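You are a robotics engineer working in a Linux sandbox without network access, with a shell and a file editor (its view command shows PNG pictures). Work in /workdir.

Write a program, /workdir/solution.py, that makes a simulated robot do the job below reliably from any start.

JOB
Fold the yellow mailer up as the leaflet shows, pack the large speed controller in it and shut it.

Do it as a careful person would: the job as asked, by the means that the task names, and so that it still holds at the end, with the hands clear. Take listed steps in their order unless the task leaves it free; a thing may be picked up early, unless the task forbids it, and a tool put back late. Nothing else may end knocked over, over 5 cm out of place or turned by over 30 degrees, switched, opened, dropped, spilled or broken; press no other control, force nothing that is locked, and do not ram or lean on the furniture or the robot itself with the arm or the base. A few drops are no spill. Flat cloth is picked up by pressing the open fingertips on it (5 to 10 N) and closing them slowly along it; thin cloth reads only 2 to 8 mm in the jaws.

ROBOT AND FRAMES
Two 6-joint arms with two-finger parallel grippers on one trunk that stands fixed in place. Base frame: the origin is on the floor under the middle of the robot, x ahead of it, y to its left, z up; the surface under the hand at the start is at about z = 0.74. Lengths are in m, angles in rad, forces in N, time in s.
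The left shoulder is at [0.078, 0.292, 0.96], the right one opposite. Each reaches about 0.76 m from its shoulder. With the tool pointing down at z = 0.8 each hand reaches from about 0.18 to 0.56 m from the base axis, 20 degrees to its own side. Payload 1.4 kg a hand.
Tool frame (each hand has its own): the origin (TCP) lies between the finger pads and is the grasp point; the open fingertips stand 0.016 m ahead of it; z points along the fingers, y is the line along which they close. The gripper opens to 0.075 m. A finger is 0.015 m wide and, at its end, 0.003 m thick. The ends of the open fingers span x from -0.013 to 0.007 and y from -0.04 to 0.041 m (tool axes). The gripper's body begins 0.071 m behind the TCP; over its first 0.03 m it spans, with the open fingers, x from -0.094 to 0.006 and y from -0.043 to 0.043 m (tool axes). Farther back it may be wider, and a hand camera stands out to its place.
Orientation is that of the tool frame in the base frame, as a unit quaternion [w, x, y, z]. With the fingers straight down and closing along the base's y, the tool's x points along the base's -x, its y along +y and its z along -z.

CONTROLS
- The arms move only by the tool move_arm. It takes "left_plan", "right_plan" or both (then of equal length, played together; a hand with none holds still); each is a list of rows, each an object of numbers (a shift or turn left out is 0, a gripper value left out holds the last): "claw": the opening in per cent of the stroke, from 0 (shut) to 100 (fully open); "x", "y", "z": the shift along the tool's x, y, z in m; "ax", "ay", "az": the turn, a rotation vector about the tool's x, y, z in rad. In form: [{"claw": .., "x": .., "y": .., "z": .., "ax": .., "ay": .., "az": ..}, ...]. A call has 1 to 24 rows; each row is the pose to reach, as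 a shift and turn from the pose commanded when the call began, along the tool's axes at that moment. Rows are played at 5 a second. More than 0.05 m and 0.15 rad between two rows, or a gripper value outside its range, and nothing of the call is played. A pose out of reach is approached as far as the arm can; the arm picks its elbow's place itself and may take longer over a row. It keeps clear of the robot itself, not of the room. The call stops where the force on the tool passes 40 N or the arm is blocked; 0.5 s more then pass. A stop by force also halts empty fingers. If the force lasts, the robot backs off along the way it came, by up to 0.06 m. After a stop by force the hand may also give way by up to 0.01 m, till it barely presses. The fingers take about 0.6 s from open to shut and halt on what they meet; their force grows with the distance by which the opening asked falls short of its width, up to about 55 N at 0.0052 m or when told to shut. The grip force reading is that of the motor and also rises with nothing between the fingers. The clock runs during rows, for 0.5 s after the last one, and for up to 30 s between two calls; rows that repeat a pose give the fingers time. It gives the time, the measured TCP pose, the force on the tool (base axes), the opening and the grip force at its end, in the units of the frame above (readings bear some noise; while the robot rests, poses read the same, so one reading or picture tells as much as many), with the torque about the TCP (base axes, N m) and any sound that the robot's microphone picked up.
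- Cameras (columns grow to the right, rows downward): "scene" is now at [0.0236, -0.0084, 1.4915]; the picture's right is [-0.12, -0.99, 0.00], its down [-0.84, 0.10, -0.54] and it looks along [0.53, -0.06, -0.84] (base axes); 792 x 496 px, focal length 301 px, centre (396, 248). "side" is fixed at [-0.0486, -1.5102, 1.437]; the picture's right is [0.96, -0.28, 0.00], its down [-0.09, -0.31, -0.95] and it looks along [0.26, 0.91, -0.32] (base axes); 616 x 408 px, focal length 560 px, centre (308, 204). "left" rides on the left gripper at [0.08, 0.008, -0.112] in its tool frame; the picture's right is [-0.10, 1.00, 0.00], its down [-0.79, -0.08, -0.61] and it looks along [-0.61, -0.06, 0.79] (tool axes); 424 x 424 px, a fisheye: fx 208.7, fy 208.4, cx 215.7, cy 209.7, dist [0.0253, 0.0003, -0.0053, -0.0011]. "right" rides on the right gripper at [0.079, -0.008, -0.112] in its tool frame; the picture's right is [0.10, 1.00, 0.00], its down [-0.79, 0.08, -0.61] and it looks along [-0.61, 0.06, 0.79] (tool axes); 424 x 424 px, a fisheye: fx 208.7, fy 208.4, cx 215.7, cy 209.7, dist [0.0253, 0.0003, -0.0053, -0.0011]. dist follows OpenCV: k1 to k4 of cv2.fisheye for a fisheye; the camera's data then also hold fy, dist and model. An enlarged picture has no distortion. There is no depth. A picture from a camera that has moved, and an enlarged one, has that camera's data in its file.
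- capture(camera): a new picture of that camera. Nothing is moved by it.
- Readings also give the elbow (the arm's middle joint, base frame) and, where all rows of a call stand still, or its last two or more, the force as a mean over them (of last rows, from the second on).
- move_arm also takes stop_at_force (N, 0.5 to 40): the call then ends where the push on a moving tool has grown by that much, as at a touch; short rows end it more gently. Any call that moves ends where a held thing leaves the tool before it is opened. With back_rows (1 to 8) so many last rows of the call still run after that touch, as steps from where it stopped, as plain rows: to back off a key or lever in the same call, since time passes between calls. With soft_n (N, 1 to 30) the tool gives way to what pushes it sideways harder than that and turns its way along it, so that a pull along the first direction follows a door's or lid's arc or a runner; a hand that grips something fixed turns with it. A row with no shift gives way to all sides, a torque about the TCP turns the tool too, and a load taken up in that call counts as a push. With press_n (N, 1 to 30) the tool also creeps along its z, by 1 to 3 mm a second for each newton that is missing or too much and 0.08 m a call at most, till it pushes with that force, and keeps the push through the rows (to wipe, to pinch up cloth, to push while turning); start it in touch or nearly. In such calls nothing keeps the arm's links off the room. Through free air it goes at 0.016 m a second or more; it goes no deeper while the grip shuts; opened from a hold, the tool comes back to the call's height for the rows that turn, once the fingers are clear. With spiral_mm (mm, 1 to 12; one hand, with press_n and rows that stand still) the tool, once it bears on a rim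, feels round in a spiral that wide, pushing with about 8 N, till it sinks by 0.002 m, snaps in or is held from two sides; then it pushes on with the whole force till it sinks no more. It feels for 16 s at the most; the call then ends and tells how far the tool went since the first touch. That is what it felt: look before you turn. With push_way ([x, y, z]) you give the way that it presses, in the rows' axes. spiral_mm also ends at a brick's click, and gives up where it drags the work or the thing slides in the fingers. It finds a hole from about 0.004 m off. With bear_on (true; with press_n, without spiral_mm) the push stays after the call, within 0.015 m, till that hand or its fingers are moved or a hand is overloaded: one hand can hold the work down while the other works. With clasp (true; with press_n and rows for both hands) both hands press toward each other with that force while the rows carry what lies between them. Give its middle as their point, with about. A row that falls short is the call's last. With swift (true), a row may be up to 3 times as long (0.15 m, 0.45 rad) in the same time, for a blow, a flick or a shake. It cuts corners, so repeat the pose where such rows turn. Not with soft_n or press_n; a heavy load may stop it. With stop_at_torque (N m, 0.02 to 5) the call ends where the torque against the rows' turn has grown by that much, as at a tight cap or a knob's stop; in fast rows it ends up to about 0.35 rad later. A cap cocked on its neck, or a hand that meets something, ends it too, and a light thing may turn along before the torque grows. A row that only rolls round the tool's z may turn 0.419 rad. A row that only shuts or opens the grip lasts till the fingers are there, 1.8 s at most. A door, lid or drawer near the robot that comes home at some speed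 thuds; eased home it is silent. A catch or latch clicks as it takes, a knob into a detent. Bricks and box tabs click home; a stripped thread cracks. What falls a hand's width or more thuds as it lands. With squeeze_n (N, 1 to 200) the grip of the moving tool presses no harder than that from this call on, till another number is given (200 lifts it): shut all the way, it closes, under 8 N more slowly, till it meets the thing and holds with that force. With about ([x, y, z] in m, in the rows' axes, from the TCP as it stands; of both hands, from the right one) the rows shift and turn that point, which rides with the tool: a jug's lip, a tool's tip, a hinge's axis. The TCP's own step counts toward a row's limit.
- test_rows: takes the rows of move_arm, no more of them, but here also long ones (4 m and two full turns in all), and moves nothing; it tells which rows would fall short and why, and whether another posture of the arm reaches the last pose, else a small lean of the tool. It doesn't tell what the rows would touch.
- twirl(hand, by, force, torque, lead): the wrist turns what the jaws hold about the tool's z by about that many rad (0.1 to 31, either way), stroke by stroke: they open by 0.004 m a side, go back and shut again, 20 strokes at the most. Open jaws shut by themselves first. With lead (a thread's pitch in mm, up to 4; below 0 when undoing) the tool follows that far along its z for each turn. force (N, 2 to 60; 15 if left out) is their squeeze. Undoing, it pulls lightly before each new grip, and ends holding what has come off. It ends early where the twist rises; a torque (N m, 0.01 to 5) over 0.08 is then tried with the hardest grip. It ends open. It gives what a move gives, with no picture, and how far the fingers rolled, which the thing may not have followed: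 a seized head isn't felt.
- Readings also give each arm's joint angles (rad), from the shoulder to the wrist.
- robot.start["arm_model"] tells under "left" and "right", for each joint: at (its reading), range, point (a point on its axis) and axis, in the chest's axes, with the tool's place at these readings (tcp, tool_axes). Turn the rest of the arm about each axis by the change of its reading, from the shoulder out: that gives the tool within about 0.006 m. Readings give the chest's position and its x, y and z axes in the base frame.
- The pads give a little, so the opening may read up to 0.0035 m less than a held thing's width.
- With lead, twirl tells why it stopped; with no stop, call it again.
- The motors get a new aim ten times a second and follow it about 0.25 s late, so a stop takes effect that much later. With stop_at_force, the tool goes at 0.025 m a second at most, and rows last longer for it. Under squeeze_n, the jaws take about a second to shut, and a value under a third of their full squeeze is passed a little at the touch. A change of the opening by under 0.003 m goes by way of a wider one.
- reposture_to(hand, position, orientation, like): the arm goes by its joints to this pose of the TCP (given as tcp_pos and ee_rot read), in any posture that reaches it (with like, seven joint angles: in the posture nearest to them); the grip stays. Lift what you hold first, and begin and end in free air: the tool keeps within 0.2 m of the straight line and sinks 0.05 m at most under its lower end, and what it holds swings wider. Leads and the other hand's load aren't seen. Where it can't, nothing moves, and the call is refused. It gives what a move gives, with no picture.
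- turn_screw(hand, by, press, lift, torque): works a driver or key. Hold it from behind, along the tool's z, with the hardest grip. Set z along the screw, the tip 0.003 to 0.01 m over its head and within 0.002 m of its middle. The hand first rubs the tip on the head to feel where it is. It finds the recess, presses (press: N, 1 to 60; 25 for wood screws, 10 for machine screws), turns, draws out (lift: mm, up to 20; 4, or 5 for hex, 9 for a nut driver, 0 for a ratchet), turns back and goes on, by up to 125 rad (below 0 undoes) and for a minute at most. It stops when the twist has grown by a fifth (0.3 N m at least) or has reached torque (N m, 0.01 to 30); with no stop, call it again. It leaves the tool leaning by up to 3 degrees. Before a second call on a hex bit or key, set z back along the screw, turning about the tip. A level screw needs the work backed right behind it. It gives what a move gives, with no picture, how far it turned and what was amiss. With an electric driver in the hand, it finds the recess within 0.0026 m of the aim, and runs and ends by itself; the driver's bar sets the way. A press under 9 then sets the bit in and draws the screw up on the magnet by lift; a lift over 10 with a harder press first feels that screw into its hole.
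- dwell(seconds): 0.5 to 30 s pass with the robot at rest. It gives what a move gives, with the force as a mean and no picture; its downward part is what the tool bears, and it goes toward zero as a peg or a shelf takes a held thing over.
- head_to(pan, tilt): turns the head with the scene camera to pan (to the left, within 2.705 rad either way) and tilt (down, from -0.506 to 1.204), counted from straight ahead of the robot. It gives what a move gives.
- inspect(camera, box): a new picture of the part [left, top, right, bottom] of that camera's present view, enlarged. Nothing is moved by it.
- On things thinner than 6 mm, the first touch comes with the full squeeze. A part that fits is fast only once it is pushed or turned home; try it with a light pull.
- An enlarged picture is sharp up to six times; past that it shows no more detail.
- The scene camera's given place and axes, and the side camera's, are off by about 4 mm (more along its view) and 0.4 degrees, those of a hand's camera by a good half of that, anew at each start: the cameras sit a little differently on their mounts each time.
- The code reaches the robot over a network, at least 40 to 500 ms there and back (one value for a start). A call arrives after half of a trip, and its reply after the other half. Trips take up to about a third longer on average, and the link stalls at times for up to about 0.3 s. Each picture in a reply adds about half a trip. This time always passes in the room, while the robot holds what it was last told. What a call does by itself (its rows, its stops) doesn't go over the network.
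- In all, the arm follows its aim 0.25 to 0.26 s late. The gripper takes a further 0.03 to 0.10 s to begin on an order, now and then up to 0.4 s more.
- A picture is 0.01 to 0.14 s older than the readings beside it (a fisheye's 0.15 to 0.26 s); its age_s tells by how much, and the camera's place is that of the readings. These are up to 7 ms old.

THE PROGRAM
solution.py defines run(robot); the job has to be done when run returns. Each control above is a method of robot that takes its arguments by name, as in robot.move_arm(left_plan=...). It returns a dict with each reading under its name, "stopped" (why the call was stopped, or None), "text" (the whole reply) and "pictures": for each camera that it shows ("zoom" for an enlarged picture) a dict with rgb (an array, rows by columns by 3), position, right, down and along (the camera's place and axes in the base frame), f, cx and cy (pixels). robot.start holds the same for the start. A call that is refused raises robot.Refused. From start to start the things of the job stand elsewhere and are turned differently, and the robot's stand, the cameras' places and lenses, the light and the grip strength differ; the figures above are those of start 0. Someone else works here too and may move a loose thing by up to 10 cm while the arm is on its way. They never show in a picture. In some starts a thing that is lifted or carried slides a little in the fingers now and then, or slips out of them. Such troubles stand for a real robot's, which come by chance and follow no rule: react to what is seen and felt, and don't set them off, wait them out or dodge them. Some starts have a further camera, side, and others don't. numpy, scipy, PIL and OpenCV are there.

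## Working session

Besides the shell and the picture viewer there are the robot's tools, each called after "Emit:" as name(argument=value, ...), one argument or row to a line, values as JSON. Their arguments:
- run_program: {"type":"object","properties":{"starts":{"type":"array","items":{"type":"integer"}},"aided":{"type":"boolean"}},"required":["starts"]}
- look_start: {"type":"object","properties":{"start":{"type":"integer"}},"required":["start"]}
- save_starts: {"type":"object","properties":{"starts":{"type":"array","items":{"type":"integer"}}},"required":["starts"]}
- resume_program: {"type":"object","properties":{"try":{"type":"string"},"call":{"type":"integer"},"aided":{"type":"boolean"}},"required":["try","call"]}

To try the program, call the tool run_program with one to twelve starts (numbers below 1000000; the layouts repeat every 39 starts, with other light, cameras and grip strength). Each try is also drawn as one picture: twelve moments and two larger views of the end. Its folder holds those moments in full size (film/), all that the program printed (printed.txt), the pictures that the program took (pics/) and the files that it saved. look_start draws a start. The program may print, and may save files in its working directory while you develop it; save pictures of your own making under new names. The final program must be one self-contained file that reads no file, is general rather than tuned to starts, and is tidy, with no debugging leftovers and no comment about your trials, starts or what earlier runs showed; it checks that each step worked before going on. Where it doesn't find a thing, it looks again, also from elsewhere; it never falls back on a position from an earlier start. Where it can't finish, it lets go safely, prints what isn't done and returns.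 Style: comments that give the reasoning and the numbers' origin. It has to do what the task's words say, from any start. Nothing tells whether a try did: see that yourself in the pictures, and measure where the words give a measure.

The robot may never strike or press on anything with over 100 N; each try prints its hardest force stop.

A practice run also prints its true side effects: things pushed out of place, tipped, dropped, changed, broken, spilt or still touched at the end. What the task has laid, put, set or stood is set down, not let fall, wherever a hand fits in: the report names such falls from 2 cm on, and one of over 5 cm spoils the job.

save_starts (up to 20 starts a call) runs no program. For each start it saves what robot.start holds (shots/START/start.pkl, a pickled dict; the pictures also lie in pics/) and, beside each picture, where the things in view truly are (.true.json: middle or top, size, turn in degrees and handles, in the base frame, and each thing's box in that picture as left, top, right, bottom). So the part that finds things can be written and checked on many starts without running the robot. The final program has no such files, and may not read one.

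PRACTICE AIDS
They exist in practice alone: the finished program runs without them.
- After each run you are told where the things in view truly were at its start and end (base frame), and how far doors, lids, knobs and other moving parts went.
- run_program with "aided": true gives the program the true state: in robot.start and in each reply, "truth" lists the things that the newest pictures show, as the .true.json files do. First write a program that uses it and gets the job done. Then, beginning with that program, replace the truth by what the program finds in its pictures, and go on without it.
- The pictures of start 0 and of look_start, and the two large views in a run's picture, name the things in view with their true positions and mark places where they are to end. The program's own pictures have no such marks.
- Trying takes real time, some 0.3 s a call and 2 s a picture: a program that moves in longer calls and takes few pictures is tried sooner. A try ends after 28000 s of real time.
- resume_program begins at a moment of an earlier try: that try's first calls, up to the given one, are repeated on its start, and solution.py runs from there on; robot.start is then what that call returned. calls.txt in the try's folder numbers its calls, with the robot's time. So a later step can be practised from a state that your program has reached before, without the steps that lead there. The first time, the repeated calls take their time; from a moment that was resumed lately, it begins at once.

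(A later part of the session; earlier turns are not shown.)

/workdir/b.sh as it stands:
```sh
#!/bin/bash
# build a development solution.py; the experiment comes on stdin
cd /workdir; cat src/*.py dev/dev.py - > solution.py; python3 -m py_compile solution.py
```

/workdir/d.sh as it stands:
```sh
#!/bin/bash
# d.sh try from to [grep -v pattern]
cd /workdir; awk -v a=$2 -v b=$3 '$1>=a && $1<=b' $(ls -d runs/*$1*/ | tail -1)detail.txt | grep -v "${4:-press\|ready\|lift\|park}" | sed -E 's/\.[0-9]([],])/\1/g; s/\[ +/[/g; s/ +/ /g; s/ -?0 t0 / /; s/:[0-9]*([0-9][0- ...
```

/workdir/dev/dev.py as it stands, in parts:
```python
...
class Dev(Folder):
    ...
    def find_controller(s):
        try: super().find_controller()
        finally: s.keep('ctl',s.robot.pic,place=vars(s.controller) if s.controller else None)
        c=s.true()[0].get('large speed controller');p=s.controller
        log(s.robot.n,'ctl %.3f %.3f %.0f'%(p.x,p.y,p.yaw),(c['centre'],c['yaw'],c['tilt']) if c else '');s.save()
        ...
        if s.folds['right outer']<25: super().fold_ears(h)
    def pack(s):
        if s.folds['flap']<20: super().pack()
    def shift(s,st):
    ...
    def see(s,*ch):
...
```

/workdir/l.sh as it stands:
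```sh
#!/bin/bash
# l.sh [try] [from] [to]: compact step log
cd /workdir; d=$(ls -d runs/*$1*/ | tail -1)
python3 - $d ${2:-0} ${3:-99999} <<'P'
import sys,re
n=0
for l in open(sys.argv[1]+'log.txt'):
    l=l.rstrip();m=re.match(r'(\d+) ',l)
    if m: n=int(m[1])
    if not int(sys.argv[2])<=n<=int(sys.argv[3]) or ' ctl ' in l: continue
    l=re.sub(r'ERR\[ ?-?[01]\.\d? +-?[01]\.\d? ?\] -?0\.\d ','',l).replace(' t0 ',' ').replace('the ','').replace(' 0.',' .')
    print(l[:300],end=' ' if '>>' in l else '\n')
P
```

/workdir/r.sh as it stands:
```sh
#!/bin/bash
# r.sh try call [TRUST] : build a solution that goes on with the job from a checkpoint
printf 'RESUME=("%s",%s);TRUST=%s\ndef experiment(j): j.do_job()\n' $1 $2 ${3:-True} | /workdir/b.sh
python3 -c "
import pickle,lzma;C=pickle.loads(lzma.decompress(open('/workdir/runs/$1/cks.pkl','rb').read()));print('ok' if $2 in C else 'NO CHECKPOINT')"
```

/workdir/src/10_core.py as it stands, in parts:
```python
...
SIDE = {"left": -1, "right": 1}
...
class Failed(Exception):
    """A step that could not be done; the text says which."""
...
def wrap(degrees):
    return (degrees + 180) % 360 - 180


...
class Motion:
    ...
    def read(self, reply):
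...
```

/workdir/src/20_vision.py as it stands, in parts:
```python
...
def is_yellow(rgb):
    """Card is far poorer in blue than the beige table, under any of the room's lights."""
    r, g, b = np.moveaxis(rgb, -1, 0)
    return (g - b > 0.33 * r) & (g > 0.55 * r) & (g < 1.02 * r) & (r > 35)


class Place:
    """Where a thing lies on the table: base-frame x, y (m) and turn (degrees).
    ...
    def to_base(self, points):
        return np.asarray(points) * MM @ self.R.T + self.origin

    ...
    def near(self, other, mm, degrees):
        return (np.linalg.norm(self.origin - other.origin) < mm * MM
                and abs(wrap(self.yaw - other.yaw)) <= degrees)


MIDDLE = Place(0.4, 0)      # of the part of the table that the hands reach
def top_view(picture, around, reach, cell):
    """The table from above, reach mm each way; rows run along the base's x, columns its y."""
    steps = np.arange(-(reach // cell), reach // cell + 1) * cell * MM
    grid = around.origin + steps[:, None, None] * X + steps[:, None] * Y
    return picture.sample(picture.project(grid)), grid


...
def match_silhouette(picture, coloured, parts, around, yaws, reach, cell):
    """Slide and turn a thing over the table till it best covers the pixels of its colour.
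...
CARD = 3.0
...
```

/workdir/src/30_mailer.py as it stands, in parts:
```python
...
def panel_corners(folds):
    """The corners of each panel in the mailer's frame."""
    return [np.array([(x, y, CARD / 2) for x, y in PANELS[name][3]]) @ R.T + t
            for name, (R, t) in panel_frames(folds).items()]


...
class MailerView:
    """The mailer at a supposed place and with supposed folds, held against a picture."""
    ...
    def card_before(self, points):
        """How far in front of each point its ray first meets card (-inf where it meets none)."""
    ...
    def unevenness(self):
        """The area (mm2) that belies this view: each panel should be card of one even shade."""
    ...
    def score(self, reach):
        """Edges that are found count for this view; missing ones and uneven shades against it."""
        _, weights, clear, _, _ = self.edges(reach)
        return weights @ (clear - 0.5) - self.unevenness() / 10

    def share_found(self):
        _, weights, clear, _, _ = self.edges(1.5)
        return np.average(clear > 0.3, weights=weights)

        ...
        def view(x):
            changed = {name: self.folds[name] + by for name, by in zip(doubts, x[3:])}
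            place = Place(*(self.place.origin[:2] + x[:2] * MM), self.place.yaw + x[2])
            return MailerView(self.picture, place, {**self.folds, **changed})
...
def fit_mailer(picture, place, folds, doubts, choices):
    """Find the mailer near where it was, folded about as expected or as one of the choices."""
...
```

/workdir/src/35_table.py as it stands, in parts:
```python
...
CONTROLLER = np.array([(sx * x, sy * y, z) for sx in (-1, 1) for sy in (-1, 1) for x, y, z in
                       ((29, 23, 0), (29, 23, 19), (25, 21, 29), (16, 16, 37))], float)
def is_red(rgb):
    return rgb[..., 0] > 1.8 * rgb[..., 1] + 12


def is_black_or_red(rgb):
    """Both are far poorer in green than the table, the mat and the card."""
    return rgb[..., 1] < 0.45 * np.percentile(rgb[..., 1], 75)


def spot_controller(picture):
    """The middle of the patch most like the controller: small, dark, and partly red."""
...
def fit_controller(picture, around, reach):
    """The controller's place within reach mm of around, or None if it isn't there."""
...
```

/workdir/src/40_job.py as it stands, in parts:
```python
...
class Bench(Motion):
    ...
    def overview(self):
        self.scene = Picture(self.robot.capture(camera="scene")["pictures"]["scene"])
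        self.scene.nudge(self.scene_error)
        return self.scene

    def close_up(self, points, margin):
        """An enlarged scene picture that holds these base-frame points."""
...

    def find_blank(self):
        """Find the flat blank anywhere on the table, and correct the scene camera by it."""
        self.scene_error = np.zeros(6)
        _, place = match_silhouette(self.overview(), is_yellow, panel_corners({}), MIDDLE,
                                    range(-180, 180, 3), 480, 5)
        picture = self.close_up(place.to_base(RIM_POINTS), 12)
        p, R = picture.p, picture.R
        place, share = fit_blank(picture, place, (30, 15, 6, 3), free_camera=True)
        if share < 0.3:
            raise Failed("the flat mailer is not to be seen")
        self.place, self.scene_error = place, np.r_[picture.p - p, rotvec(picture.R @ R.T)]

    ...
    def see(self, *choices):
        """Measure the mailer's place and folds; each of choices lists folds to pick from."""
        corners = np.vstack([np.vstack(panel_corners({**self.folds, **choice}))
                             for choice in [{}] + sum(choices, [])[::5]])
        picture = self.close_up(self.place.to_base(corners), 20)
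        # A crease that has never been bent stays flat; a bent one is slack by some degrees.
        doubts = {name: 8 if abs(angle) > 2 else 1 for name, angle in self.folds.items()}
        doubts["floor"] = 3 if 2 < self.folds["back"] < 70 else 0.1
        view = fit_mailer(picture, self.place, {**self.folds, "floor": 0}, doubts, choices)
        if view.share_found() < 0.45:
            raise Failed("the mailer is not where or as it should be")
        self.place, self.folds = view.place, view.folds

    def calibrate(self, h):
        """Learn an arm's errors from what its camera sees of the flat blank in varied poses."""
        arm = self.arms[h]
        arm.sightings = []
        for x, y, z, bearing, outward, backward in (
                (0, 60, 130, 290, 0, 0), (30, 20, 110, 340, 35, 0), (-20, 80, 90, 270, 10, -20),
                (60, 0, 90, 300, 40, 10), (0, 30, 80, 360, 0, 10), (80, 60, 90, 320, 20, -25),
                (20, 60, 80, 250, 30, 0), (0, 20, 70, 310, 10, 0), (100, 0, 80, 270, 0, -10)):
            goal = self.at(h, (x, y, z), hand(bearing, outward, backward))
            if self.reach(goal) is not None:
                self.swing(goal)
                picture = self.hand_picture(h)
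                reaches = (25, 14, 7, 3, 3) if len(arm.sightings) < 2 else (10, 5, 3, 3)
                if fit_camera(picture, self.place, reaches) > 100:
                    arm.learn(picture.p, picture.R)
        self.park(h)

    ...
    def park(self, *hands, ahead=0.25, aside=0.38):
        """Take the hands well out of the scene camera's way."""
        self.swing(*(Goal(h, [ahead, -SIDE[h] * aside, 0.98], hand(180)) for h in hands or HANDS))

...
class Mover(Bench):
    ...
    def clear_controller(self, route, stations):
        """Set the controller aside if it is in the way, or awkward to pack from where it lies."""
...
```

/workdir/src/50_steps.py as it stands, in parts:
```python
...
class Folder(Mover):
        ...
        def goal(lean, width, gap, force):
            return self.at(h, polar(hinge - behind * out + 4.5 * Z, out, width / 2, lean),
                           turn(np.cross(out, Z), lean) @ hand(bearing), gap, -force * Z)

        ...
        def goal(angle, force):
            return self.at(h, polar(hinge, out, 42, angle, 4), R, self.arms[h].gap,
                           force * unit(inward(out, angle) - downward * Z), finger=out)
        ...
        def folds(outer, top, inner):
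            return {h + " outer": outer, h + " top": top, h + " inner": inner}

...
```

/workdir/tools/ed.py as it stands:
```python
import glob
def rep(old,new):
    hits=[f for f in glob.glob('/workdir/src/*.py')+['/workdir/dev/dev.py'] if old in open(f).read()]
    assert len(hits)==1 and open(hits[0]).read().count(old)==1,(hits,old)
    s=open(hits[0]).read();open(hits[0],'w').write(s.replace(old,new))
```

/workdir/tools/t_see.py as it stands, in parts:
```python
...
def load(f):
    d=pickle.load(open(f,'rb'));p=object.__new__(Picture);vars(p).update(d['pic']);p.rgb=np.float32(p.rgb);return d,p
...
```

View /workdir/view/a.png

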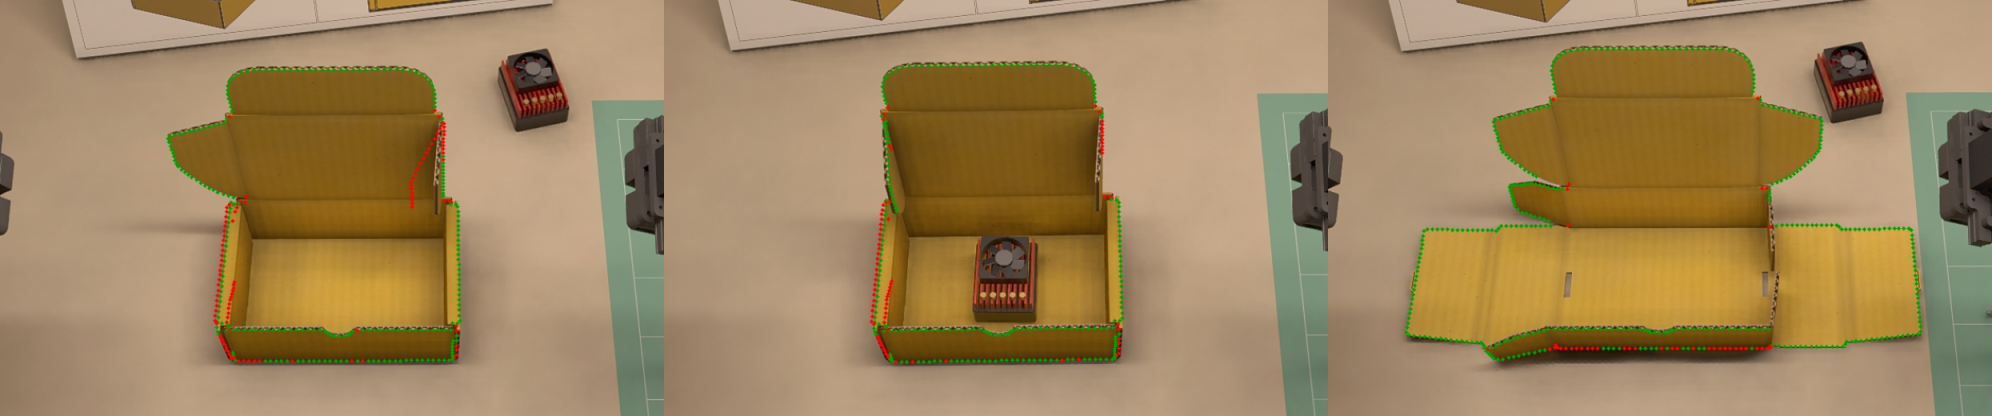

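```bash
cd /workdir && PYTHONPATH=tools python3 - <<'E'
from ed import rep
rep('''        self.points = middle + R[:, :, 2] * CARD / 2 * np.tanh(20 * self.facing)[:, None]
''','''        # Edges lie on the face that shows; seen edge-on, on the inner one, with card beyond it.
        self.face = np.tanh(30 * (self.facing + 0.15))[:, None]
        self.points = middle + R[:, :, 2] * CARD / 2 * self.face
''')
rep("* np.sign(self.facing)[:, None]\n        free = np.isinf(self.card_before(self.points + 4 * across))","* np.sign(self.face)\n        free = np.isinf(self.card_before(self.points + 4 * across))")
rep('''        seen = np.flatnonzero((free | dark) & (np.abs(self.facing) > 0.08)
''','''        seen = np.flatnonzero((dark | free & (self.facing * self.face[:, 0] > 0.08))
''')
rep('''    """Both are far poorer in green than the table, the mat and the card."""
    return rgb[..., 1] < 0.45 * np.percentile(rgb[..., 1], 75)
''','''    """Both are far poorer in green than the table and the mat; so is card in the shade."""
    r, g, b = np.moveaxis(rgb, -1, 0)
    light = np.percentile(g, 75)
    return (g < 0.45 * light) & ~(is_yellow(rgb) & (g - b > 0.15 * light))
''')
rep("goal(102 if end","goal(98 if end")
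rep('''        for ahead in (None, 0.25, 0.4):
            if ahead:
                self.park(ahead=ahead, aside=0.5)
''','''        for aside in (None, 0.52, 0.3):
            if aside:
                self.park(aside=aside)
''')
rep("def park(self, *hands, ahead=0.25, aside=0.38):","def park(self, *hands, aside=0.38):")
rep("[ahead, -SIDE[h] * aside, 0.98]","[0.25, -SIDE[h] * aside, 0.98]")
rep("    r, g, b = np.moveaxis(rgb, -1, 0)\n    light","    _, g, b = np.moveaxis(rgb, -1, 0)\n    light")
E
python3 tools/t_see.py runs/069*/see*.pkl runs/07*/see*.pkl
cat > tools/t_ctl.py <<'E'
import sys;exec(open('/workdir/tools/t_see.py').read().split("V='-v'")[0])
def one(f):
    d,p=load(f);c=d['truth'][0].get('large speed controller')
    r=Place(*c['centre'][:2],c['yaw']) if c else Place(d['place']['x'],d['place']['y'],d['place']['yaw'])
    share,q=match_silhouette(p,is_black_or_red,[CONTROLLER],r,range(0,180,3),30,1)
    return '%s %.2f%s %s %d'%(f[5:].replace('start','')[:-4],share,'' if fit_controller(p,r,30) else ' NONE',((q.origin-r.origin)[:2]*1000).round().astype(int),wrap(2*(q.yaw-r.yaw))/2)
print('; '.join(Pool().map(one,sys.argv[1:])))
E
python3 tools/t_ctl.py runs/072*/ctl*.pkl runs/0[67]*/hand*.pkl
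```

```text
069_12/179 0.78 lfe:-16/-1 rfe:-16/-1
069_12/197 0.87 lfe:-17/-42 rfe:-16/-42
069_12/213 0.87 lfe:-16/-42 rfe:-17/-42
070_12/291 0.88 rT:57/40 rI:49/66
070_12/308 0.86 rT:59/40 rI:51/67
070_12/325 0.87 rT:59/40 rI:51/68
072_12/299 0.81 rw:0/6
072_12/329 0.69 rfe:83/89 rbe:99/89 lfe:85/89
072_12/344 0.67 rw:120/95
072_12/357 0.69 rw:89/94
072_12/381 0.69 rw:89/94
17 pictures
072_12/ctl_0260 0.85 [ 1 -5] -2; 072_12/ctl_0262 0.85 [ 1 -5] -2; 072_12/ctl_0331 0.86 [ 1 -5] -2; 072_12/ctl_0359 0.85 [ 1 -5] -2; 072_12/ctl_0386 0.00 NONE [-30 -30] 0; 067_0/hand_0008 0.91 [ 2 12] 5; 067_12/hand_0008 0.85 [-16  -9] 3; 067_28/hand_0008 0.90 [5 9] -2; 072_12/hand_0361 0.90 [ 0 -5] 1
```

```bash
cd /workdir && PYTHONPATH=tools python3 - <<'E'
from ed import rep
rep('''        return np.minimum(2 * np.abs(shades - means[labels]), 1).sum() * (step / self.scale) ** 2
''','''        odd = np.interp(np.abs(shades - means[labels]), (0.12, 0.45), (0, 1))    # shadows are less
        return odd.sum() * (step / self.scale) ** 2
''')
E
python3 tools/t_see.py runs/06*/see_0[12][789]*.pkl runs/06*/see_02*.pkl runs/07*/see*.pkl | grep -v "rT:\|lfe:-1"; python3 tools/t_see.py -v runs/067_start12/see_0217.pkl runs/069*/see_0179.pkl; ./r.sh 072_start12 381 False
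```

```text
072_12/329 0.69 rfe:83/89 rbe:99/89 lfe:85/89
072_12/344 0.67 rw:120/95
072_12/357 0.69 rw:89/94
072_12/381 0.69 rw:89/94
30 pictures
067_12/217 0.92 lfe:-13/0 F=79 B=8
069_12/179 0.78 lfe:-16/-1 rfe:-16/-1 F=77 B=8
2 pictures
ok
```

```bash
cd /workdir && cat > /tmp/d.py <<'E'
import sys;sys.argv=['x'];exec(open('/workdir/tools/t_see.py').read().split("V='-v'")[0])
d,p=load('/workdir/runs/072_start12/see_0344.pkl');j=object.__new__(Bench);j.place=Place(d['place']['x'],d['place']['y'],d['place']['yaw']);j.folds=d['folds'];j.close_up=lambda *a:p;j.see(*d['choices'])
print([(a,round(v.score(2.5)+v.unevenness()/10),round(v.unevenness()/10)) for a in (0,40,70,80,87,90,93,96,99,105,111,120) for v in [MailerView(p,j.place,{**j.folds,'right wing':a})]])
E
python3 /tmp/d.py
```

```text
[(0, 51, 825), (40, 53, 771), (70, 55, 678), (80, 57, 639), (87, 66, 616), (90, 66, 610), (93, 63, 604), (96, 62, 603), (99, 59, 603), (105, 56, 600), (111, 57, 598), (120, 57, 596)]
```

Emit:
resume_program(
  try="072_start12",
  call=123,
  aided=true,
)

```text
start 12: the program ran to its end; ended at 253 s after 11 calls; force stops 0; side effects: none; picture: runs/073_start12/film.png
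truly, at the start (base frame, m): yellow mailer middle [0.383, 0.339, 0.741], turned -114.0 degrees; large speed controller middle [0.47, -0.037, 0.758], turned -162.0 degrees; yellow mailer inside top [0.387, 0.338, 0.743], turned -114.0 degrees; orange lead middle [0.32, -0.315, 0.743]; red lead middle [0.265, -0.315, 0.743]; blue lead middle [0.375, -0.315, 0.743]; orange plug middle [0.317, -0.431, 0.746], turned 180.0 degrees; red plug middle [0.262, -0.429, 0.746], turned 180.0 degrees; blue plug middle [0.372, -0.431, 0.746], turned 180.0 degrees; yellow mailer right front ear middle [0.272, 0.277, 0.741], turned to -0.0 degrees (shut 90.0, open 0.0); orange plug middle [0.317, -0.199, 0.746], turned 0.0 degrees; yellow mailer front wall middle [0.312, 0.371, 0.741], turned to 0.0 degrees (shut 90.0, open 0.0); red plug middle [0.262, -0.201, 0.746], turned 0.0 degrees; blue plug middle [0.372, -0.199, 0.746], turned 0.0 degrees; yellow mailer right outer wall middle [0.338, 0.239, 0.741], turned to -0.0 degrees (shut 90.0, open 0.0); yellow mailer right wall top middle [0.326, 0.212, 0.741], turned to -0.0 degrees (shut 90.0, open 0.0)
truly, at the end (base frame, m): yellow mailer middle [0.339, 0.076, 0.742], turned -91.0 degrees; large speed controller middle [0.585, -0.079, 0.758], turned -166.0 degrees; yellow mailer inside top [0.343, 0.076, 0.743], turned -91.0 degrees; yellow mailer left front ear middle [0.263, 0.18, 0.742], turned to 0.9 degrees (shut 90.0, open 0.0); yellow mailer front wall middle [0.261, 0.077, 0.742], turned to 0.2 degrees (shut 90.0, open 0.0); yellow mailer left outer wall middle [0.34, 0.186, 0.742], turned to -0.0 degrees (shut 90.0, open 0.0); yellow mailer left wall top middle [0.34, 0.216, 0.742], turned to 1.2 degrees (shut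 90.0, open 0.0); yellow mailer left inner wall middle [0.341, 0.245, 0.746], turned to 8.3 degrees (shut 90.0, open 0.0); yellow mailer left back ear middle [0.416, 0.178, 0.745], turned to 0.6 degrees (shut 90.0, open 0.0); yellow mailer right front ear middle [0.261, -0.025, 0.742], turned to 0.1 degrees (shut 90.0, open 0.0); yellow mailer back wall middle [0.417, 0.075, 0.745], turned to 7.3 degrees (shut 90.0, open 0.0); yellow mailer right outer wall middle [0.337, -0.034, 0.742], turned to -0.0 degrees (shut 90.0, open 0.0); orange plug middle [0.317, -0.431, 0.746], turned 180.0 degrees; red plug middle [0.262, -0.429, 0.746], turned 180.0 degrees; blue plug middle [0.372, -0.431, 0.746], turned 180.0 degrees; yellow mailer right wall top middle [0.337, -0.063, 0.742], turned to 0.9 degrees (shut 90.0, open 0.0)
truly, parts that move: yellow mailer right front ear turns from 90 (shut) to 0 (open) degrees: -0 at the start, -0 to 0.1 on the way, 0.1 at the end; yellow mailer front wall turns from 90 (shut) to 0 (open) degrees: 0 at the start, 0 to 0.2 on the way, 0.2 at the end; yellow mailer right outer wall turns from 90 (shut) to 0 (open) degrees: -0 at the start, -0 to -0 on the way, -0 at the end; yellow mailer right wall top turns from 90 (shut) to 0 (open) degrees: -0 at the start, -0 to 0.9 on the way, 0.9 at the end; yellow mailer left inner wall turns from 90 (shut) to 0 (open) degrees: 8.3 at the start, 8.3 to 8.3 on the way, 8.3 at the end; yellow mailer left wall top turns from 90 (shut) to 0 (open) degrees: 1.2 at the start, 1.2 to 1.2 on the way, 1.2 at the end; yellow mailer left front ear turns from 90 (shut) to 0 (open) degrees: 0.9 at the start, 0.9 to 0.9 on the way, 0.9 at the end; yellow mailer left outer wall turns from 90 (shut) to 0 (open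) degrees: -0 at the start, -0 to -0 on the way, -0 at the end
```

```bash
cd /workdir && rm -f runs/073*/see*.pkl runs/073*/ctl*.pkl; tail -1 runs/072_start12/calls.txt; PYTHONPATH=tools python3 - <<'E'
from ed import rep
rep('''        """The best view among these choices of changed folds."""
        views = [MailerView(self.picture, self.place, {**self.folds, **c}) for c in choices]
        return max([self] + views, key=lambda view: view.score(2.5) + 3 * (view is self))
''','''        """The best view among these choices of changed folds; a change needs evidence."""
        def merit(view):
            change = max(abs(view.folds[name] - angle) for name, angle in self.folds.items())
            return view.score(2.5) - min(change / 2, 20)
        views = [MailerView(self.picture, self.place, {**self.folds, **c}) for c in choices]
        return max([self] + views, key=merit)
''')
E
./r.sh 072_start12 381 False
```

```text
386 879.2 s inspect
ok
```

Emit:
resume_program(
  try="072_start12",
  call=381,
  aided=true,
)

```text
start 12: the program ran to its end; ended at 883 s after 8 calls; force stops 0; side effects: none; picture: runs/074_start12/film.png
truly, at the start (base frame, m): yellow mailer middle [0.383, 0.339, 0.741], turned -114.0 degrees; large speed controller middle [0.47, -0.037, 0.758], turned -162.0 degrees; yellow mailer inside top [0.387, 0.338, 0.743], turned -114.0 degrees; orange lead middle [0.32, -0.315, 0.743]; red lead middle [0.265, -0.315, 0.743]; blue lead middle [0.375, -0.315, 0.743]; orange plug middle [0.317, -0.431, 0.746], turned 180.0 degrees; red plug middle [0.262, -0.429, 0.746], turned 180.0 degrees; blue plug middle [0.372, -0.431, 0.746], turned 180.0 degrees; yellow mailer right front ear middle [0.272, 0.277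, 0.741], turned to -0.0 degrees (shut 90.0, open 0.0); orange plug middle [0.317, -0.199, 0.746], turned 0.0 degrees; yellow mailer front wall middle [0.312, 0.371, 0.741], turned to 0.0 degrees (shut 90.0, open 0.0); red plug middle [0.262, -0.201, 0.746], turned 0.0 degrees; blue plug middle [0.372, -0.199, 0.746], turned 0.0 degrees; yellow mailer right outer wall middle [0.338, 0.239, 0.741], turned to -0.0 degrees (shut 90.0, open 0.0); yellow mailer right wall top middle [0.326, 0.212, 0.741], turned to -0.0 degrees (shut 90.0, open 0.0)
truly, at the end (base frame, m): yellow mailer middle [0.397, 0.072, 0.741], turned -89.0 degrees; large speed controller middle [0.403, 0.071, 0.761], turned 180.0 degrees; yellow mailer inside top [0.401, 0.072, 0.743], turned -89.0 degrees; red lead middle [0.265, -0.315, 0.743]; orange lead middle [0.32, -0.315, 0.743]; red plug middle [0.262, -0.201, 0.746], turned 0.0 degrees; orange plug middle [0.317, -0.199, 0.746], turned 0.0 degrees; blue lead middle [0.375, -0.315, 0.743]; yellow mailer left lid wing middle [0.435, 0.143, 0.846], turned to 94.6 degrees (shut 90.0, open 0.0); red plug middle [0.262, -0.429, 0.746], turned 180.0 degrees; yellow mailer left wall top middle [0.396, 0.152, 0.795], turned to 84.8 degrees (shut 90.0, open 0.0); orange plug middle [0.317, -0.431, 0.746], turned 180.0 degrees; blue plug middle [0.372, -0.199, 0.746], turned 0.0 degrees; yellow mailer left front ear middle [0.367, 0.151, 0.766], turned to 89.4 degrees (shut 90.0, open 0.0); yellow mailer left outer wall middle [0.396, 0.155, 0.768], turned to 89.5 degrees (shut 90.0, open 0.0); yellow mailer left inner wall middle [0.396, 0.148, 0.769], turned to 94.4 degrees (shut 90.0, open 0.0)
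truly, parts that move: yellow mailer right front ear turns from 90 (shut) to 0 (open) degrees: -0 at the start, -0 to 90 on the way, 89.4 at the end; yellow mailer front wall turns from 90 (shut) to 0 (open) degrees: 0 at the start, 0 to 92.7 on the way, 90.9 at the end; yellow mailer right outer wall turns from 90 (shut) to 0 (open) degrees: -0 at the start, -0 to 90.4 on the way, 89.5 at the end; yellow mailer right wall top turns from 90 (shut) to 0 (open) degrees: -0 at the start, -0 to 97.3 on the way, 83.7 at the end; yellow mailer left inner wall turns from 90 (shut) to 0 (open) degrees: 8.4 at the start, 8.4 to 95.8 on the way, 94.4 at the end; yellow mailer right inner wall turns from 90 (shut) to 0 (open) degrees: 7.8 at the start, 7.8 to 105.5 on the way, 95.4 at the end; yellow mailer left wall top turns from 90 (shut) to 0 (open) degrees: 0.5 at the start, 0.4 to 98.8 on the way, 84.8 at the end; yellow mailer left outer wall turns from 90 (shut) to 0 (open) degrees: -0 at the start, -0 to 90.5 on the way, 89.5 at the end
```

```bash
cd /workdir; ./l.sh
```

```text
EXC [('experiment', 1968), ('do_job', 1798), ('find_controller', 1897), ('find_controller', 977)] Failed('speed controller is not to be seen')
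```

```bash
cd /workdir && ls runs/074*/pics | head -4 | tr '\n' ' '; cat > /tmp/d.py <<'E'
import sys,json;sys.argv=['x'];exec(open('/workdir/tools/t_see.py').read().split("V='-v'")[0])
f=sorted(glob.glob('/workdir/runs/074*/pics/*scene*.png')+glob.glob('/workdir/runs/074*/pics/*scene*.jpg'))[0]
d,p=load('/workdir/runs/067_start12/table_0006.pkl');p.rgb=np.float32(cv2.imread(f)[...,::-1]);print(vars(spot_controller(p))['origin'])
view,grid=top_view(p,MIDDLE,450,3);m=np.dstack([is_red(view),is_black_or_red(view),is_black_or_red(view)])*255
cv2.imwrite('/workdir/view/a.png',cv2.resize(np.hstack([view[230:90:-1,230:20:-1],m[230:90:-1,230:20:-1]])[...,::-1].astype('u1'),None,fx=2,fy=2))
E
python3 /tmp/d.py; python3 tools/t_ctl.py runs/074*/ctl*.pkl
```

```text
438_zoom.json 438_zoom.png 439_scene.json 439_scene.png [0.41089879 0.06140653 0.74      ]
074_12/ctl_0389 0.69 NONE [10 -3] 0
```

View /workdir/view/a.png

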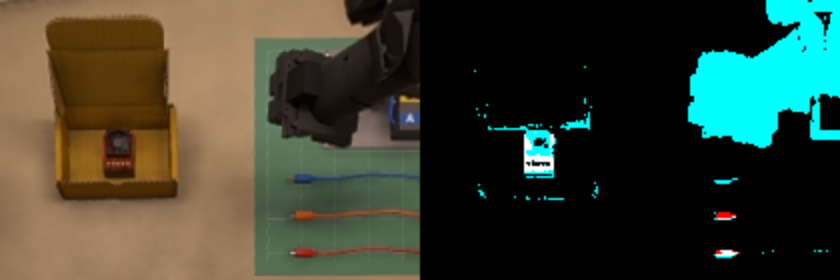

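```bash
cd /workdir && PYTHONPATH=tools python3 - <<'E'
from ed import rep
rep("(g - b > 0.15 * light))","(g - b > 0.08 * light))")
rep("share > 0.75 and 0.03 < red < 0.6","share > 0.6 and 0.06 < red < 0.65")
E
sed -i "s/    return '%s %.2f%s/    red=is_red(top_view(p,q,80,1)[0])[silhouette(p.p,[q.to_base(CONTROLLER)],q,80,1)>0].mean()\n    return 'r%.2f '%red+'%s %.2f%s/" tools/t_ctl.py; python3 tools/t_ctl.py runs/074*/ctl*.pkl runs/067*/hand*.pkl runs/067*/ctl_0006.pkl; ./r.sh 072_start12 381 False
```

```text
r0.32 074_12/ctl_0389 0.69 [10 -3] 0; r0.17 067_0/hand_0008 0.91 [ 2 12] 5; r0.29 067_12/hand_0008 0.85 [-16  -9] 3; r0.36 067_28/hand_0008 0.90 [5 9] -2; r0.28 067_0/ctl_0006 0.85 [3 5] -1; r0.41 067_12/ctl_0006 0.86 [ -1 -10] 0; r0.35 067_28/ctl_0006 0.87 [-1  0] 1
ok
```

Emit:
resume_program(
  try="072_start12",
  call=381,
  aided=true,
)

```text
start 12: the program ran to its end; ended at 958 s after 48 calls; force stops 0; side effects: none; picture: runs/075_start12/film.png
truly, at the start (base frame, m): yellow mailer middle [0.383, 0.339, 0.741], turned -114.0 degrees; large speed controller middle [0.47, -0.037, 0.758], turned -162.0 degrees; yellow mailer inside top [0.387, 0.338, 0.743], turned -114.0 degrees; orange lead middle [0.32, -0.315, 0.743]; red lead middle [0.265, -0.315, 0.743]; blue lead middle [0.375, -0.315, 0.743]; orange plug middle [0.317, -0.431, 0.746], turned 180.0 degrees; red plug middle [0.262, -0.429, 0.746], turned 180.0 degrees; blue plug middle [0.372, -0.431, 0.746], turned 180.0 degrees; yellow mailer right front ear middle [0.272, 0.277, 0.741], turned to -0.0 degrees (shut 90.0, open 0.0); orange plug middle [0.317, -0.199, 0.746], turned 0.0 degrees; yellow mailer front wall middle [0.312, 0.371, 0.741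], turned to 0.0 degrees (shut 90.0, open 0.0); red plug middle [0.262, -0.201, 0.746], turned 0.0 degrees; blue plug middle [0.372, -0.199, 0.746], turned 0.0 degrees; yellow mailer right outer wall middle [0.338, 0.239, 0.741], turned to -0.0 degrees (shut 90.0, open 0.0); yellow mailer right wall top middle [0.326, 0.212, 0.741], turned to -0.0 degrees (shut 90.0, open 0.0)
truly, at the end (base frame, m): yellow mailer middle [0.372, -0.087, 0.741], turned -88.0 degrees; large speed controller middle [0.407, 0.069, 0.758], turned -180.0 degrees; yellow mailer inside top [0.376, -0.087, 0.743], turned -88.0 degrees; yellow mailer right lid wing middle [0.419, -0.157, 0.847], turned to 94.5 degrees (shut 90.0, open 0.0); yellow mailer right wall top middle [0.374, -0.168, 0.795], turned to 83.8 degrees (shut 90.0, open 0.0); yellow mailer right inner wall middle [0.374, -0.164, 0.77], turned to 95.3 degrees (shut 90.0, open 0.0); yellow mailer right outer wall middle [0.374, -0.171, 0.768], turned to 89.5 degrees (shut 90.0, open 0.0); yellow mailer lid middle [0.436, -0.086, 0.844], turned to -0.5 degrees (shut 90.0, open 0.0); yellow mailer tuck flap middle [0.446, -0.085, 0.916], turned to 0.7 degrees (shut 90.0, open 0.0); blue plug middle [0.372, -0.199, 0.746], turned 0.0 degrees; yellow mailer front wall middle [0.32, -0.089, 0.768], turned to 89.2 degrees (shut 90.0, open 0.0); orange plug middle [0.317, -0.199, 0.746], turned 0.0 degrees; yellow mailer back wall middle [0.426, -0.086, 0.768], turned to 83.0 degrees (shut 90.0, open 0.0); yellow mailer left lid wing middle [0.416, -0.015, 0.847], turned to 94.0 degrees (shut 90.0, open 0.0); red plug middle [0.262, -0.201, 0.746], turned 0.0 degrees; yellow mailer left wall top middle [0.37, -0.007, 0.795], turned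 to 84.9 degrees (shut 90.0, open 0.0)
truly, parts that move: yellow mailer right front ear turns from 90 (shut) to 0 (open) degrees: -0 at the start, -0 to -0 on the way, -0 at the end; yellow mailer front wall turns from 90 (shut) to 0 (open) degrees: 0 at the start, 0 to 90.9 on the way, 89.2 at the end; yellow mailer right outer wall turns from 90 (shut) to 0 (open) degrees: -0 at the start, -0 to 89.5 on the way, 89.5 at the end; yellow mailer right wall top turns from 90 (shut) to 0 (open) degrees: -0 at the start, -0 to 83.8 on the way, 83.8 at the end; yellow mailer left wall top turns from 90 (shut) to 0 (open) degrees: 84.8 at the start, 84.8 to 84.9 on the way, 84.9 at the end; yellow mailer left lid wing turns from 90 (shut) to 0 (open) degrees: 94.6 at the start, 94 to 94.6 on the way, 94 at the end; yellow mailer right lid wing turns from 90 (shut) to 0 (open) degrees: 94.5 at the start, 88.3 to 141.3 on the way, 94.5 at the end; yellow mailer left outer wall turns from 90 (shut) to 0 (open) degrees: 89.5 at the start, 89.4 to 89.5 on the way, 89.4 at the end
```

```bash
cd /workdir; ./l.sh
```

```text
383 >> set speed controller aside 407 >> pack speed controller 429 see t957 .397 .066 -89.3 F=90 B=88 lO=90 lT=85 lI=94 lfe=89 lbe=77 lw=95 rO=90 rT=84 rI=95 rfe=89 rbe=89 rw=94 ERR[-157.3   32. ] -1.3 B:88/83
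EXC [('experiment', 1968), ('do_job', 1802), ('pack', 1910), ('pack', 1685), ('ensure', 1935), ('ensure', 1090), ('look', 1682), ('see', 1929), ('see', 1919), ('see', 989)] Failed('mailer is not where or as it should be')
```

```bash
cd /workdir && PYTHONPATH=tools python3 - <<'E'
from ed import rep
s=open('/workdir/src/40_job.py').read()
a=s.index("        picture = self.close_up(self.place.to_base(corners), 20)");b=s.index("    def calibrate")
rep(s[a:b],'''        # A crease that has never been bent stays flat; a bent one is slack by some degrees.
        doubts = {name: 8 if abs(angle) > 2 else 1 for name, angle in self.folds.items()}
        doubts["floor"] = 3 if 2 < self.folds["back"] < 70 else 0.1
        for aside in (None, 0.38, 0.52):
            if aside:
                self.park(aside=aside)
                self.place = self.spot_mailer()
            picture = self.close_up(self.place.to_base(corners), 20)
            view = fit_mailer(picture, self.place, {**self.folds, "floor": 0}, doubts, choices)
            if view.share_found() > 0.4:
                self.place, self.folds = view.place, view.folds
                return
        raise Failed("the mailer is not to be seen as it should be")

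''')
rep('''        _, place = match_silhouette(self.overview(), is_yellow, panel_corners({}), MIDDLE,
                                    range(-180, 180, 3), 480, 5)
''','''        place = self.spot_mailer()
''')
rep('''    def find_blank(self):
''','''    def spot_mailer(self):
        """The mailer's rough place, anywhere on the table."""
        return match_silhouette(self.overview(), is_yellow, panel_corners(self.folds), MIDDLE,
                                range(-180, 180, 3), 480, 5)[1]

    def find_blank(self):
''')
rep('"""Find the flat blank anywhere on the table, and correct','"""Find the flat blank, and correct')
rep('''    def pack(s):
''','''    def clear_controller(s,*a):
        if not(s.folds['left wing']>80 and s.controller.near(s.place,60,180)): super().clear_controller(*a)
    def pack(s):
''')
E
./r.sh 072_start12 381 False
```

```text
ok
```

Emit:
resume_program(
  try="072_start12",
  call=381,
  aided=true,
)

```text
start 12: the program ran to its end; ended at 1177 s after 129 calls; force stops 0; side effects: none; picture: runs/076_start12/film.png
truly, at the start (base frame, m): yellow mailer middle [0.383, 0.339, 0.741], turned -114.0 degrees; large speed controller middle [0.47, -0.037, 0.758], turned -162.0 degrees; yellow mailer inside top [0.387, 0.338, 0.743], turned -114.0 degrees; orange lead middle [0.32, -0.315, 0.743]; red lead middle [0.265, -0.315, 0.743]; blue lead middle [0.375, -0.315, 0.743]; orange plug middle [0.317, -0.431, 0.746], turned 180.0 degrees; red plug middle [0.262, -0.429, 0.746], turned 180.0 degrees; blue plug middle [0.372, -0.431, 0.746], turned 180.0 degrees; yellow mailer right front ear middle [0.272, 0.277, 0.741], turned to -0.0 degrees (shut 90.0, open 0.0); orange plug middle [0.317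, -0.199, 0.746], turned 0.0 degrees; yellow mailer front wall middle [0.312, 0.371, 0.741], turned to 0.0 degrees (shut 90.0, open 0.0); red plug middle [0.262, -0.201, 0.746], turned 0.0 degrees; blue plug middle [0.372, -0.199, 0.746], turned 0.0 degrees; yellow mailer right outer wall middle [0.338, 0.239, 0.741], turned to -0.0 degrees (shut 90.0, open 0.0); yellow mailer right wall top middle [0.326, 0.212, 0.741], turned to -0.0 degrees (shut 90.0, open 0.0)
truly, at the end (base frame, m): yellow mailer middle [0.41, 0.071, 0.741], turned -80.0 degrees; large speed controller middle [0.416, 0.072, 0.761], turned -173.0 degrees; blue plug middle [0.372, -0.199, 0.746], turned 0.0 degrees; orange plug middle [0.317, -0.199, 0.746], turned 0.0 degrees; yellow mailer right wall top middle [0.424, -0.008, 0.795], turned to 83.8 degrees (shut 90.0, open 0.0); yellow mailer right lid wing middle [0.424, 0.002, 0.818], turned to 94.3 degrees (shut 90.0, open 0.0); yellow mailer left wall top middle [0.396, 0.15, 0.795], turned to 85.0 degrees (shut 90.0, open 0.0); yellow mailer left lid wing middle [0.4, 0.141, 0.818], turned to 94.3 degrees (shut 90.0, open 0.0); yellow mailer left outer wall middle [0.396, 0.154, 0.768], turned to 89.5 degrees (shut 90.0, open 0.0); yellow mailer right outer wall middle [0.425, -0.011, 0.768], turned to 89.5 degrees (shut 90.0, open 0.0); yellow mailer right inner wall middle [0.424, -0.004, 0.77], turned to 95.4 degrees (shut 90.0, open 0.0); yellow mailer left inner wall middle [0.397, 0.147, 0.769], turned to 94.2 degrees (shut 90.0, open 0.0); red plug middle [0.262, -0.201, 0.746], turned 0.0 degrees; blue lead middle [0.375, -0.315, 0.743]; orange lead middle [0.32, -0.315, 0.743]; yellow mailer tuck flap middle [0.369, 0.064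, 0.866], turned to 45.3 degrees (shut 90.0, open 0.0)
truly, parts that move: yellow mailer right front ear turns from 90 (shut) to 0 (open) degrees: -0 at the start, -0 to -0 on the way, -0 at the end; yellow mailer front wall turns from 90 (shut) to 0 (open) degrees: 0 at the start, 0 to 91.5 on the way, 91.4 at the end; yellow mailer right outer wall turns from 90 (shut) to 0 (open) degrees: -0 at the start, -0 to 89.5 on the way, 89.5 at the end; yellow mailer right wall top turns from 90 (shut) to 0 (open) degrees: -0 at the start, -0 to 83.8 on the way, 83.8 at the end; yellow mailer left wall top turns from 90 (shut) to 0 (open) degrees: 84.8 at the start, 84.8 to 85 on the way, 85 at the end; yellow mailer left lid wing turns from 90 (shut) to 0 (open) degrees: 94.6 at the start, 94.3 to 94.6 on the way, 94.3 at the end; yellow mailer right lid wing turns from 90 (shut) to 0 (open) degrees: 94.5 at the start, 94.3 to 94.5 on the way, 94.3 at the end; yellow mailer left outer wall turns from 90 (shut) to 0 (open) degrees: 89.5 at the start, 89.5 to 89.5 on the way, 89.5 at the end
```

```bash
cd /workdir; ./l.sh
```

```text
389 >> fold tuck flap 407 see t924 .398 .065 -87.1 F=90 B=85 flap=48 lO=89 lT=85 lI=94 lfe=89 lbe=77 lw=94 rO=89 rT=84 rI=95 rfe=89 rbe=89 rw=95 t0
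407 >> shut lid 432 see t985 .402 .068 -86.4 B=92 lid=42 flap=38 t0
432 >> shut lid 459 see t1049 .405 .068 -84.2 flap=46 rbe=95 t0
459 >> shut lid 483 see t1108 .407 .068 -82.6  t0
483 >> shut lid 510 see t1172 .411 .066 -80.0 lbe=80 rbe=92 ERR[-0.2  2. ] .0 t0
EXC [('experiment', 1979), ('do_job', 1813), ('shut', 1793), ('ensure', 1946), ('ensure', 1101)] Failed('could not shut lid: it did not stay so')
```

```bash
cd /workdir && ./d.sh 076 389 428 "ready\|lift\|clear_back" | awk 'NR==4||NR>7'
```

```text
393 step722 lag[0 1 3] R[84,57,203]f[2,-5,-2]w50 m[-6,0,1] flap=1.4
398 step730 lag[-1 2 6] R[-16,58,164]f[-1,0,-2]w12 m[-4,1,1] 2 t0 flap=45 lid=-0.1
400 step732 lag[-2 2 6] R[-16,10,214]f[-4,4,0]w25 m[-4,1,1] 2 t0 
401 step733 lag[-2 2 6] R[112,-18,214]f[-3,2,0]w25 m[-4,1,1] 2 t0 
408 plant_backstop699 lag[0 0 -1] L[-177,81,63]f[2,-5,1] m[-5,0,1] 
409 plant_backstop700 lag[0 0 0] L[-8,62,10]f[0,5,-2] m[-5,-1,1] 
410 plant_backstop702 lag[-1 3 -2] L[-9,65,2]f[-1,2,12] m[-5,-1,1] 
411 tuck760 lag[0 1 1] m[-5,-1,1] 
412 tuck761 lag[0 1 6] R[-15,66,195]f[-5,5,1]w45 m[-5,-1,1] 
413 tuck762 lag[-1 1 -1] R[-15,66,188]f[5,-5,-2]w45 m[-5,-1,1] 
414 tuck763 lag[-2 0 5] R[-17,43,181]f[-4,5,2]w54 m[-5,-1,1] B=88 flap=58 lid=7
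415 tuck772 lag[-2 2 4] R[-16,24,164]f[-2,3,3]w55 m[-5,-1,1] B=92 flap=66 lid=15
416 tuck772 lag[-2 1 5] R[-16,1,144]f[0,-1,5]w48 m[-5,-1,1] flap=76 lid=27
417 tuck772 lag[-2 -5 -1] R[-16,-19,115]f[0,0,5]w38 g1 m[-6,7,1] flap=75 lid=46
418 tuck772 lag[-2 -11 -2] R[-16,-27,94]f[-1,-2,3]w41 g2 m[-6,7,1] lid=58
419 tuck772 lag[0 -12 -3] R[-15,-28,80]f[-3,-1,2]w45 g2 m[-6,7,2] lid=67
420 tuck772 lag[5 -9 -8] R[-10,-29,58]f[-4,0,5]w50 g1 m[-6,7,1] flap=63 lid=84
421 tuck778 lag[8 15 4] R[-7,-35,63]f[4,-5,11]w70 m[-6,7,1] 1 t0 flap=39 lid=87
424 tuck783 lag[-7 -4 3] R[-31,-98,44]f[-1,0,2] m[-7,2,1] flap=40 lid=52
425 tuck784 lag[0 3 4] R[-25,-48,46]f[4,-5,2] m[-8,6,2] 0 t1 flap=54 lid=40
426 tuck785 lag[-4 3 4] R[85,-87,94]f[-3,2,-1] m[-8,6,1] flap=45 lid=42
```

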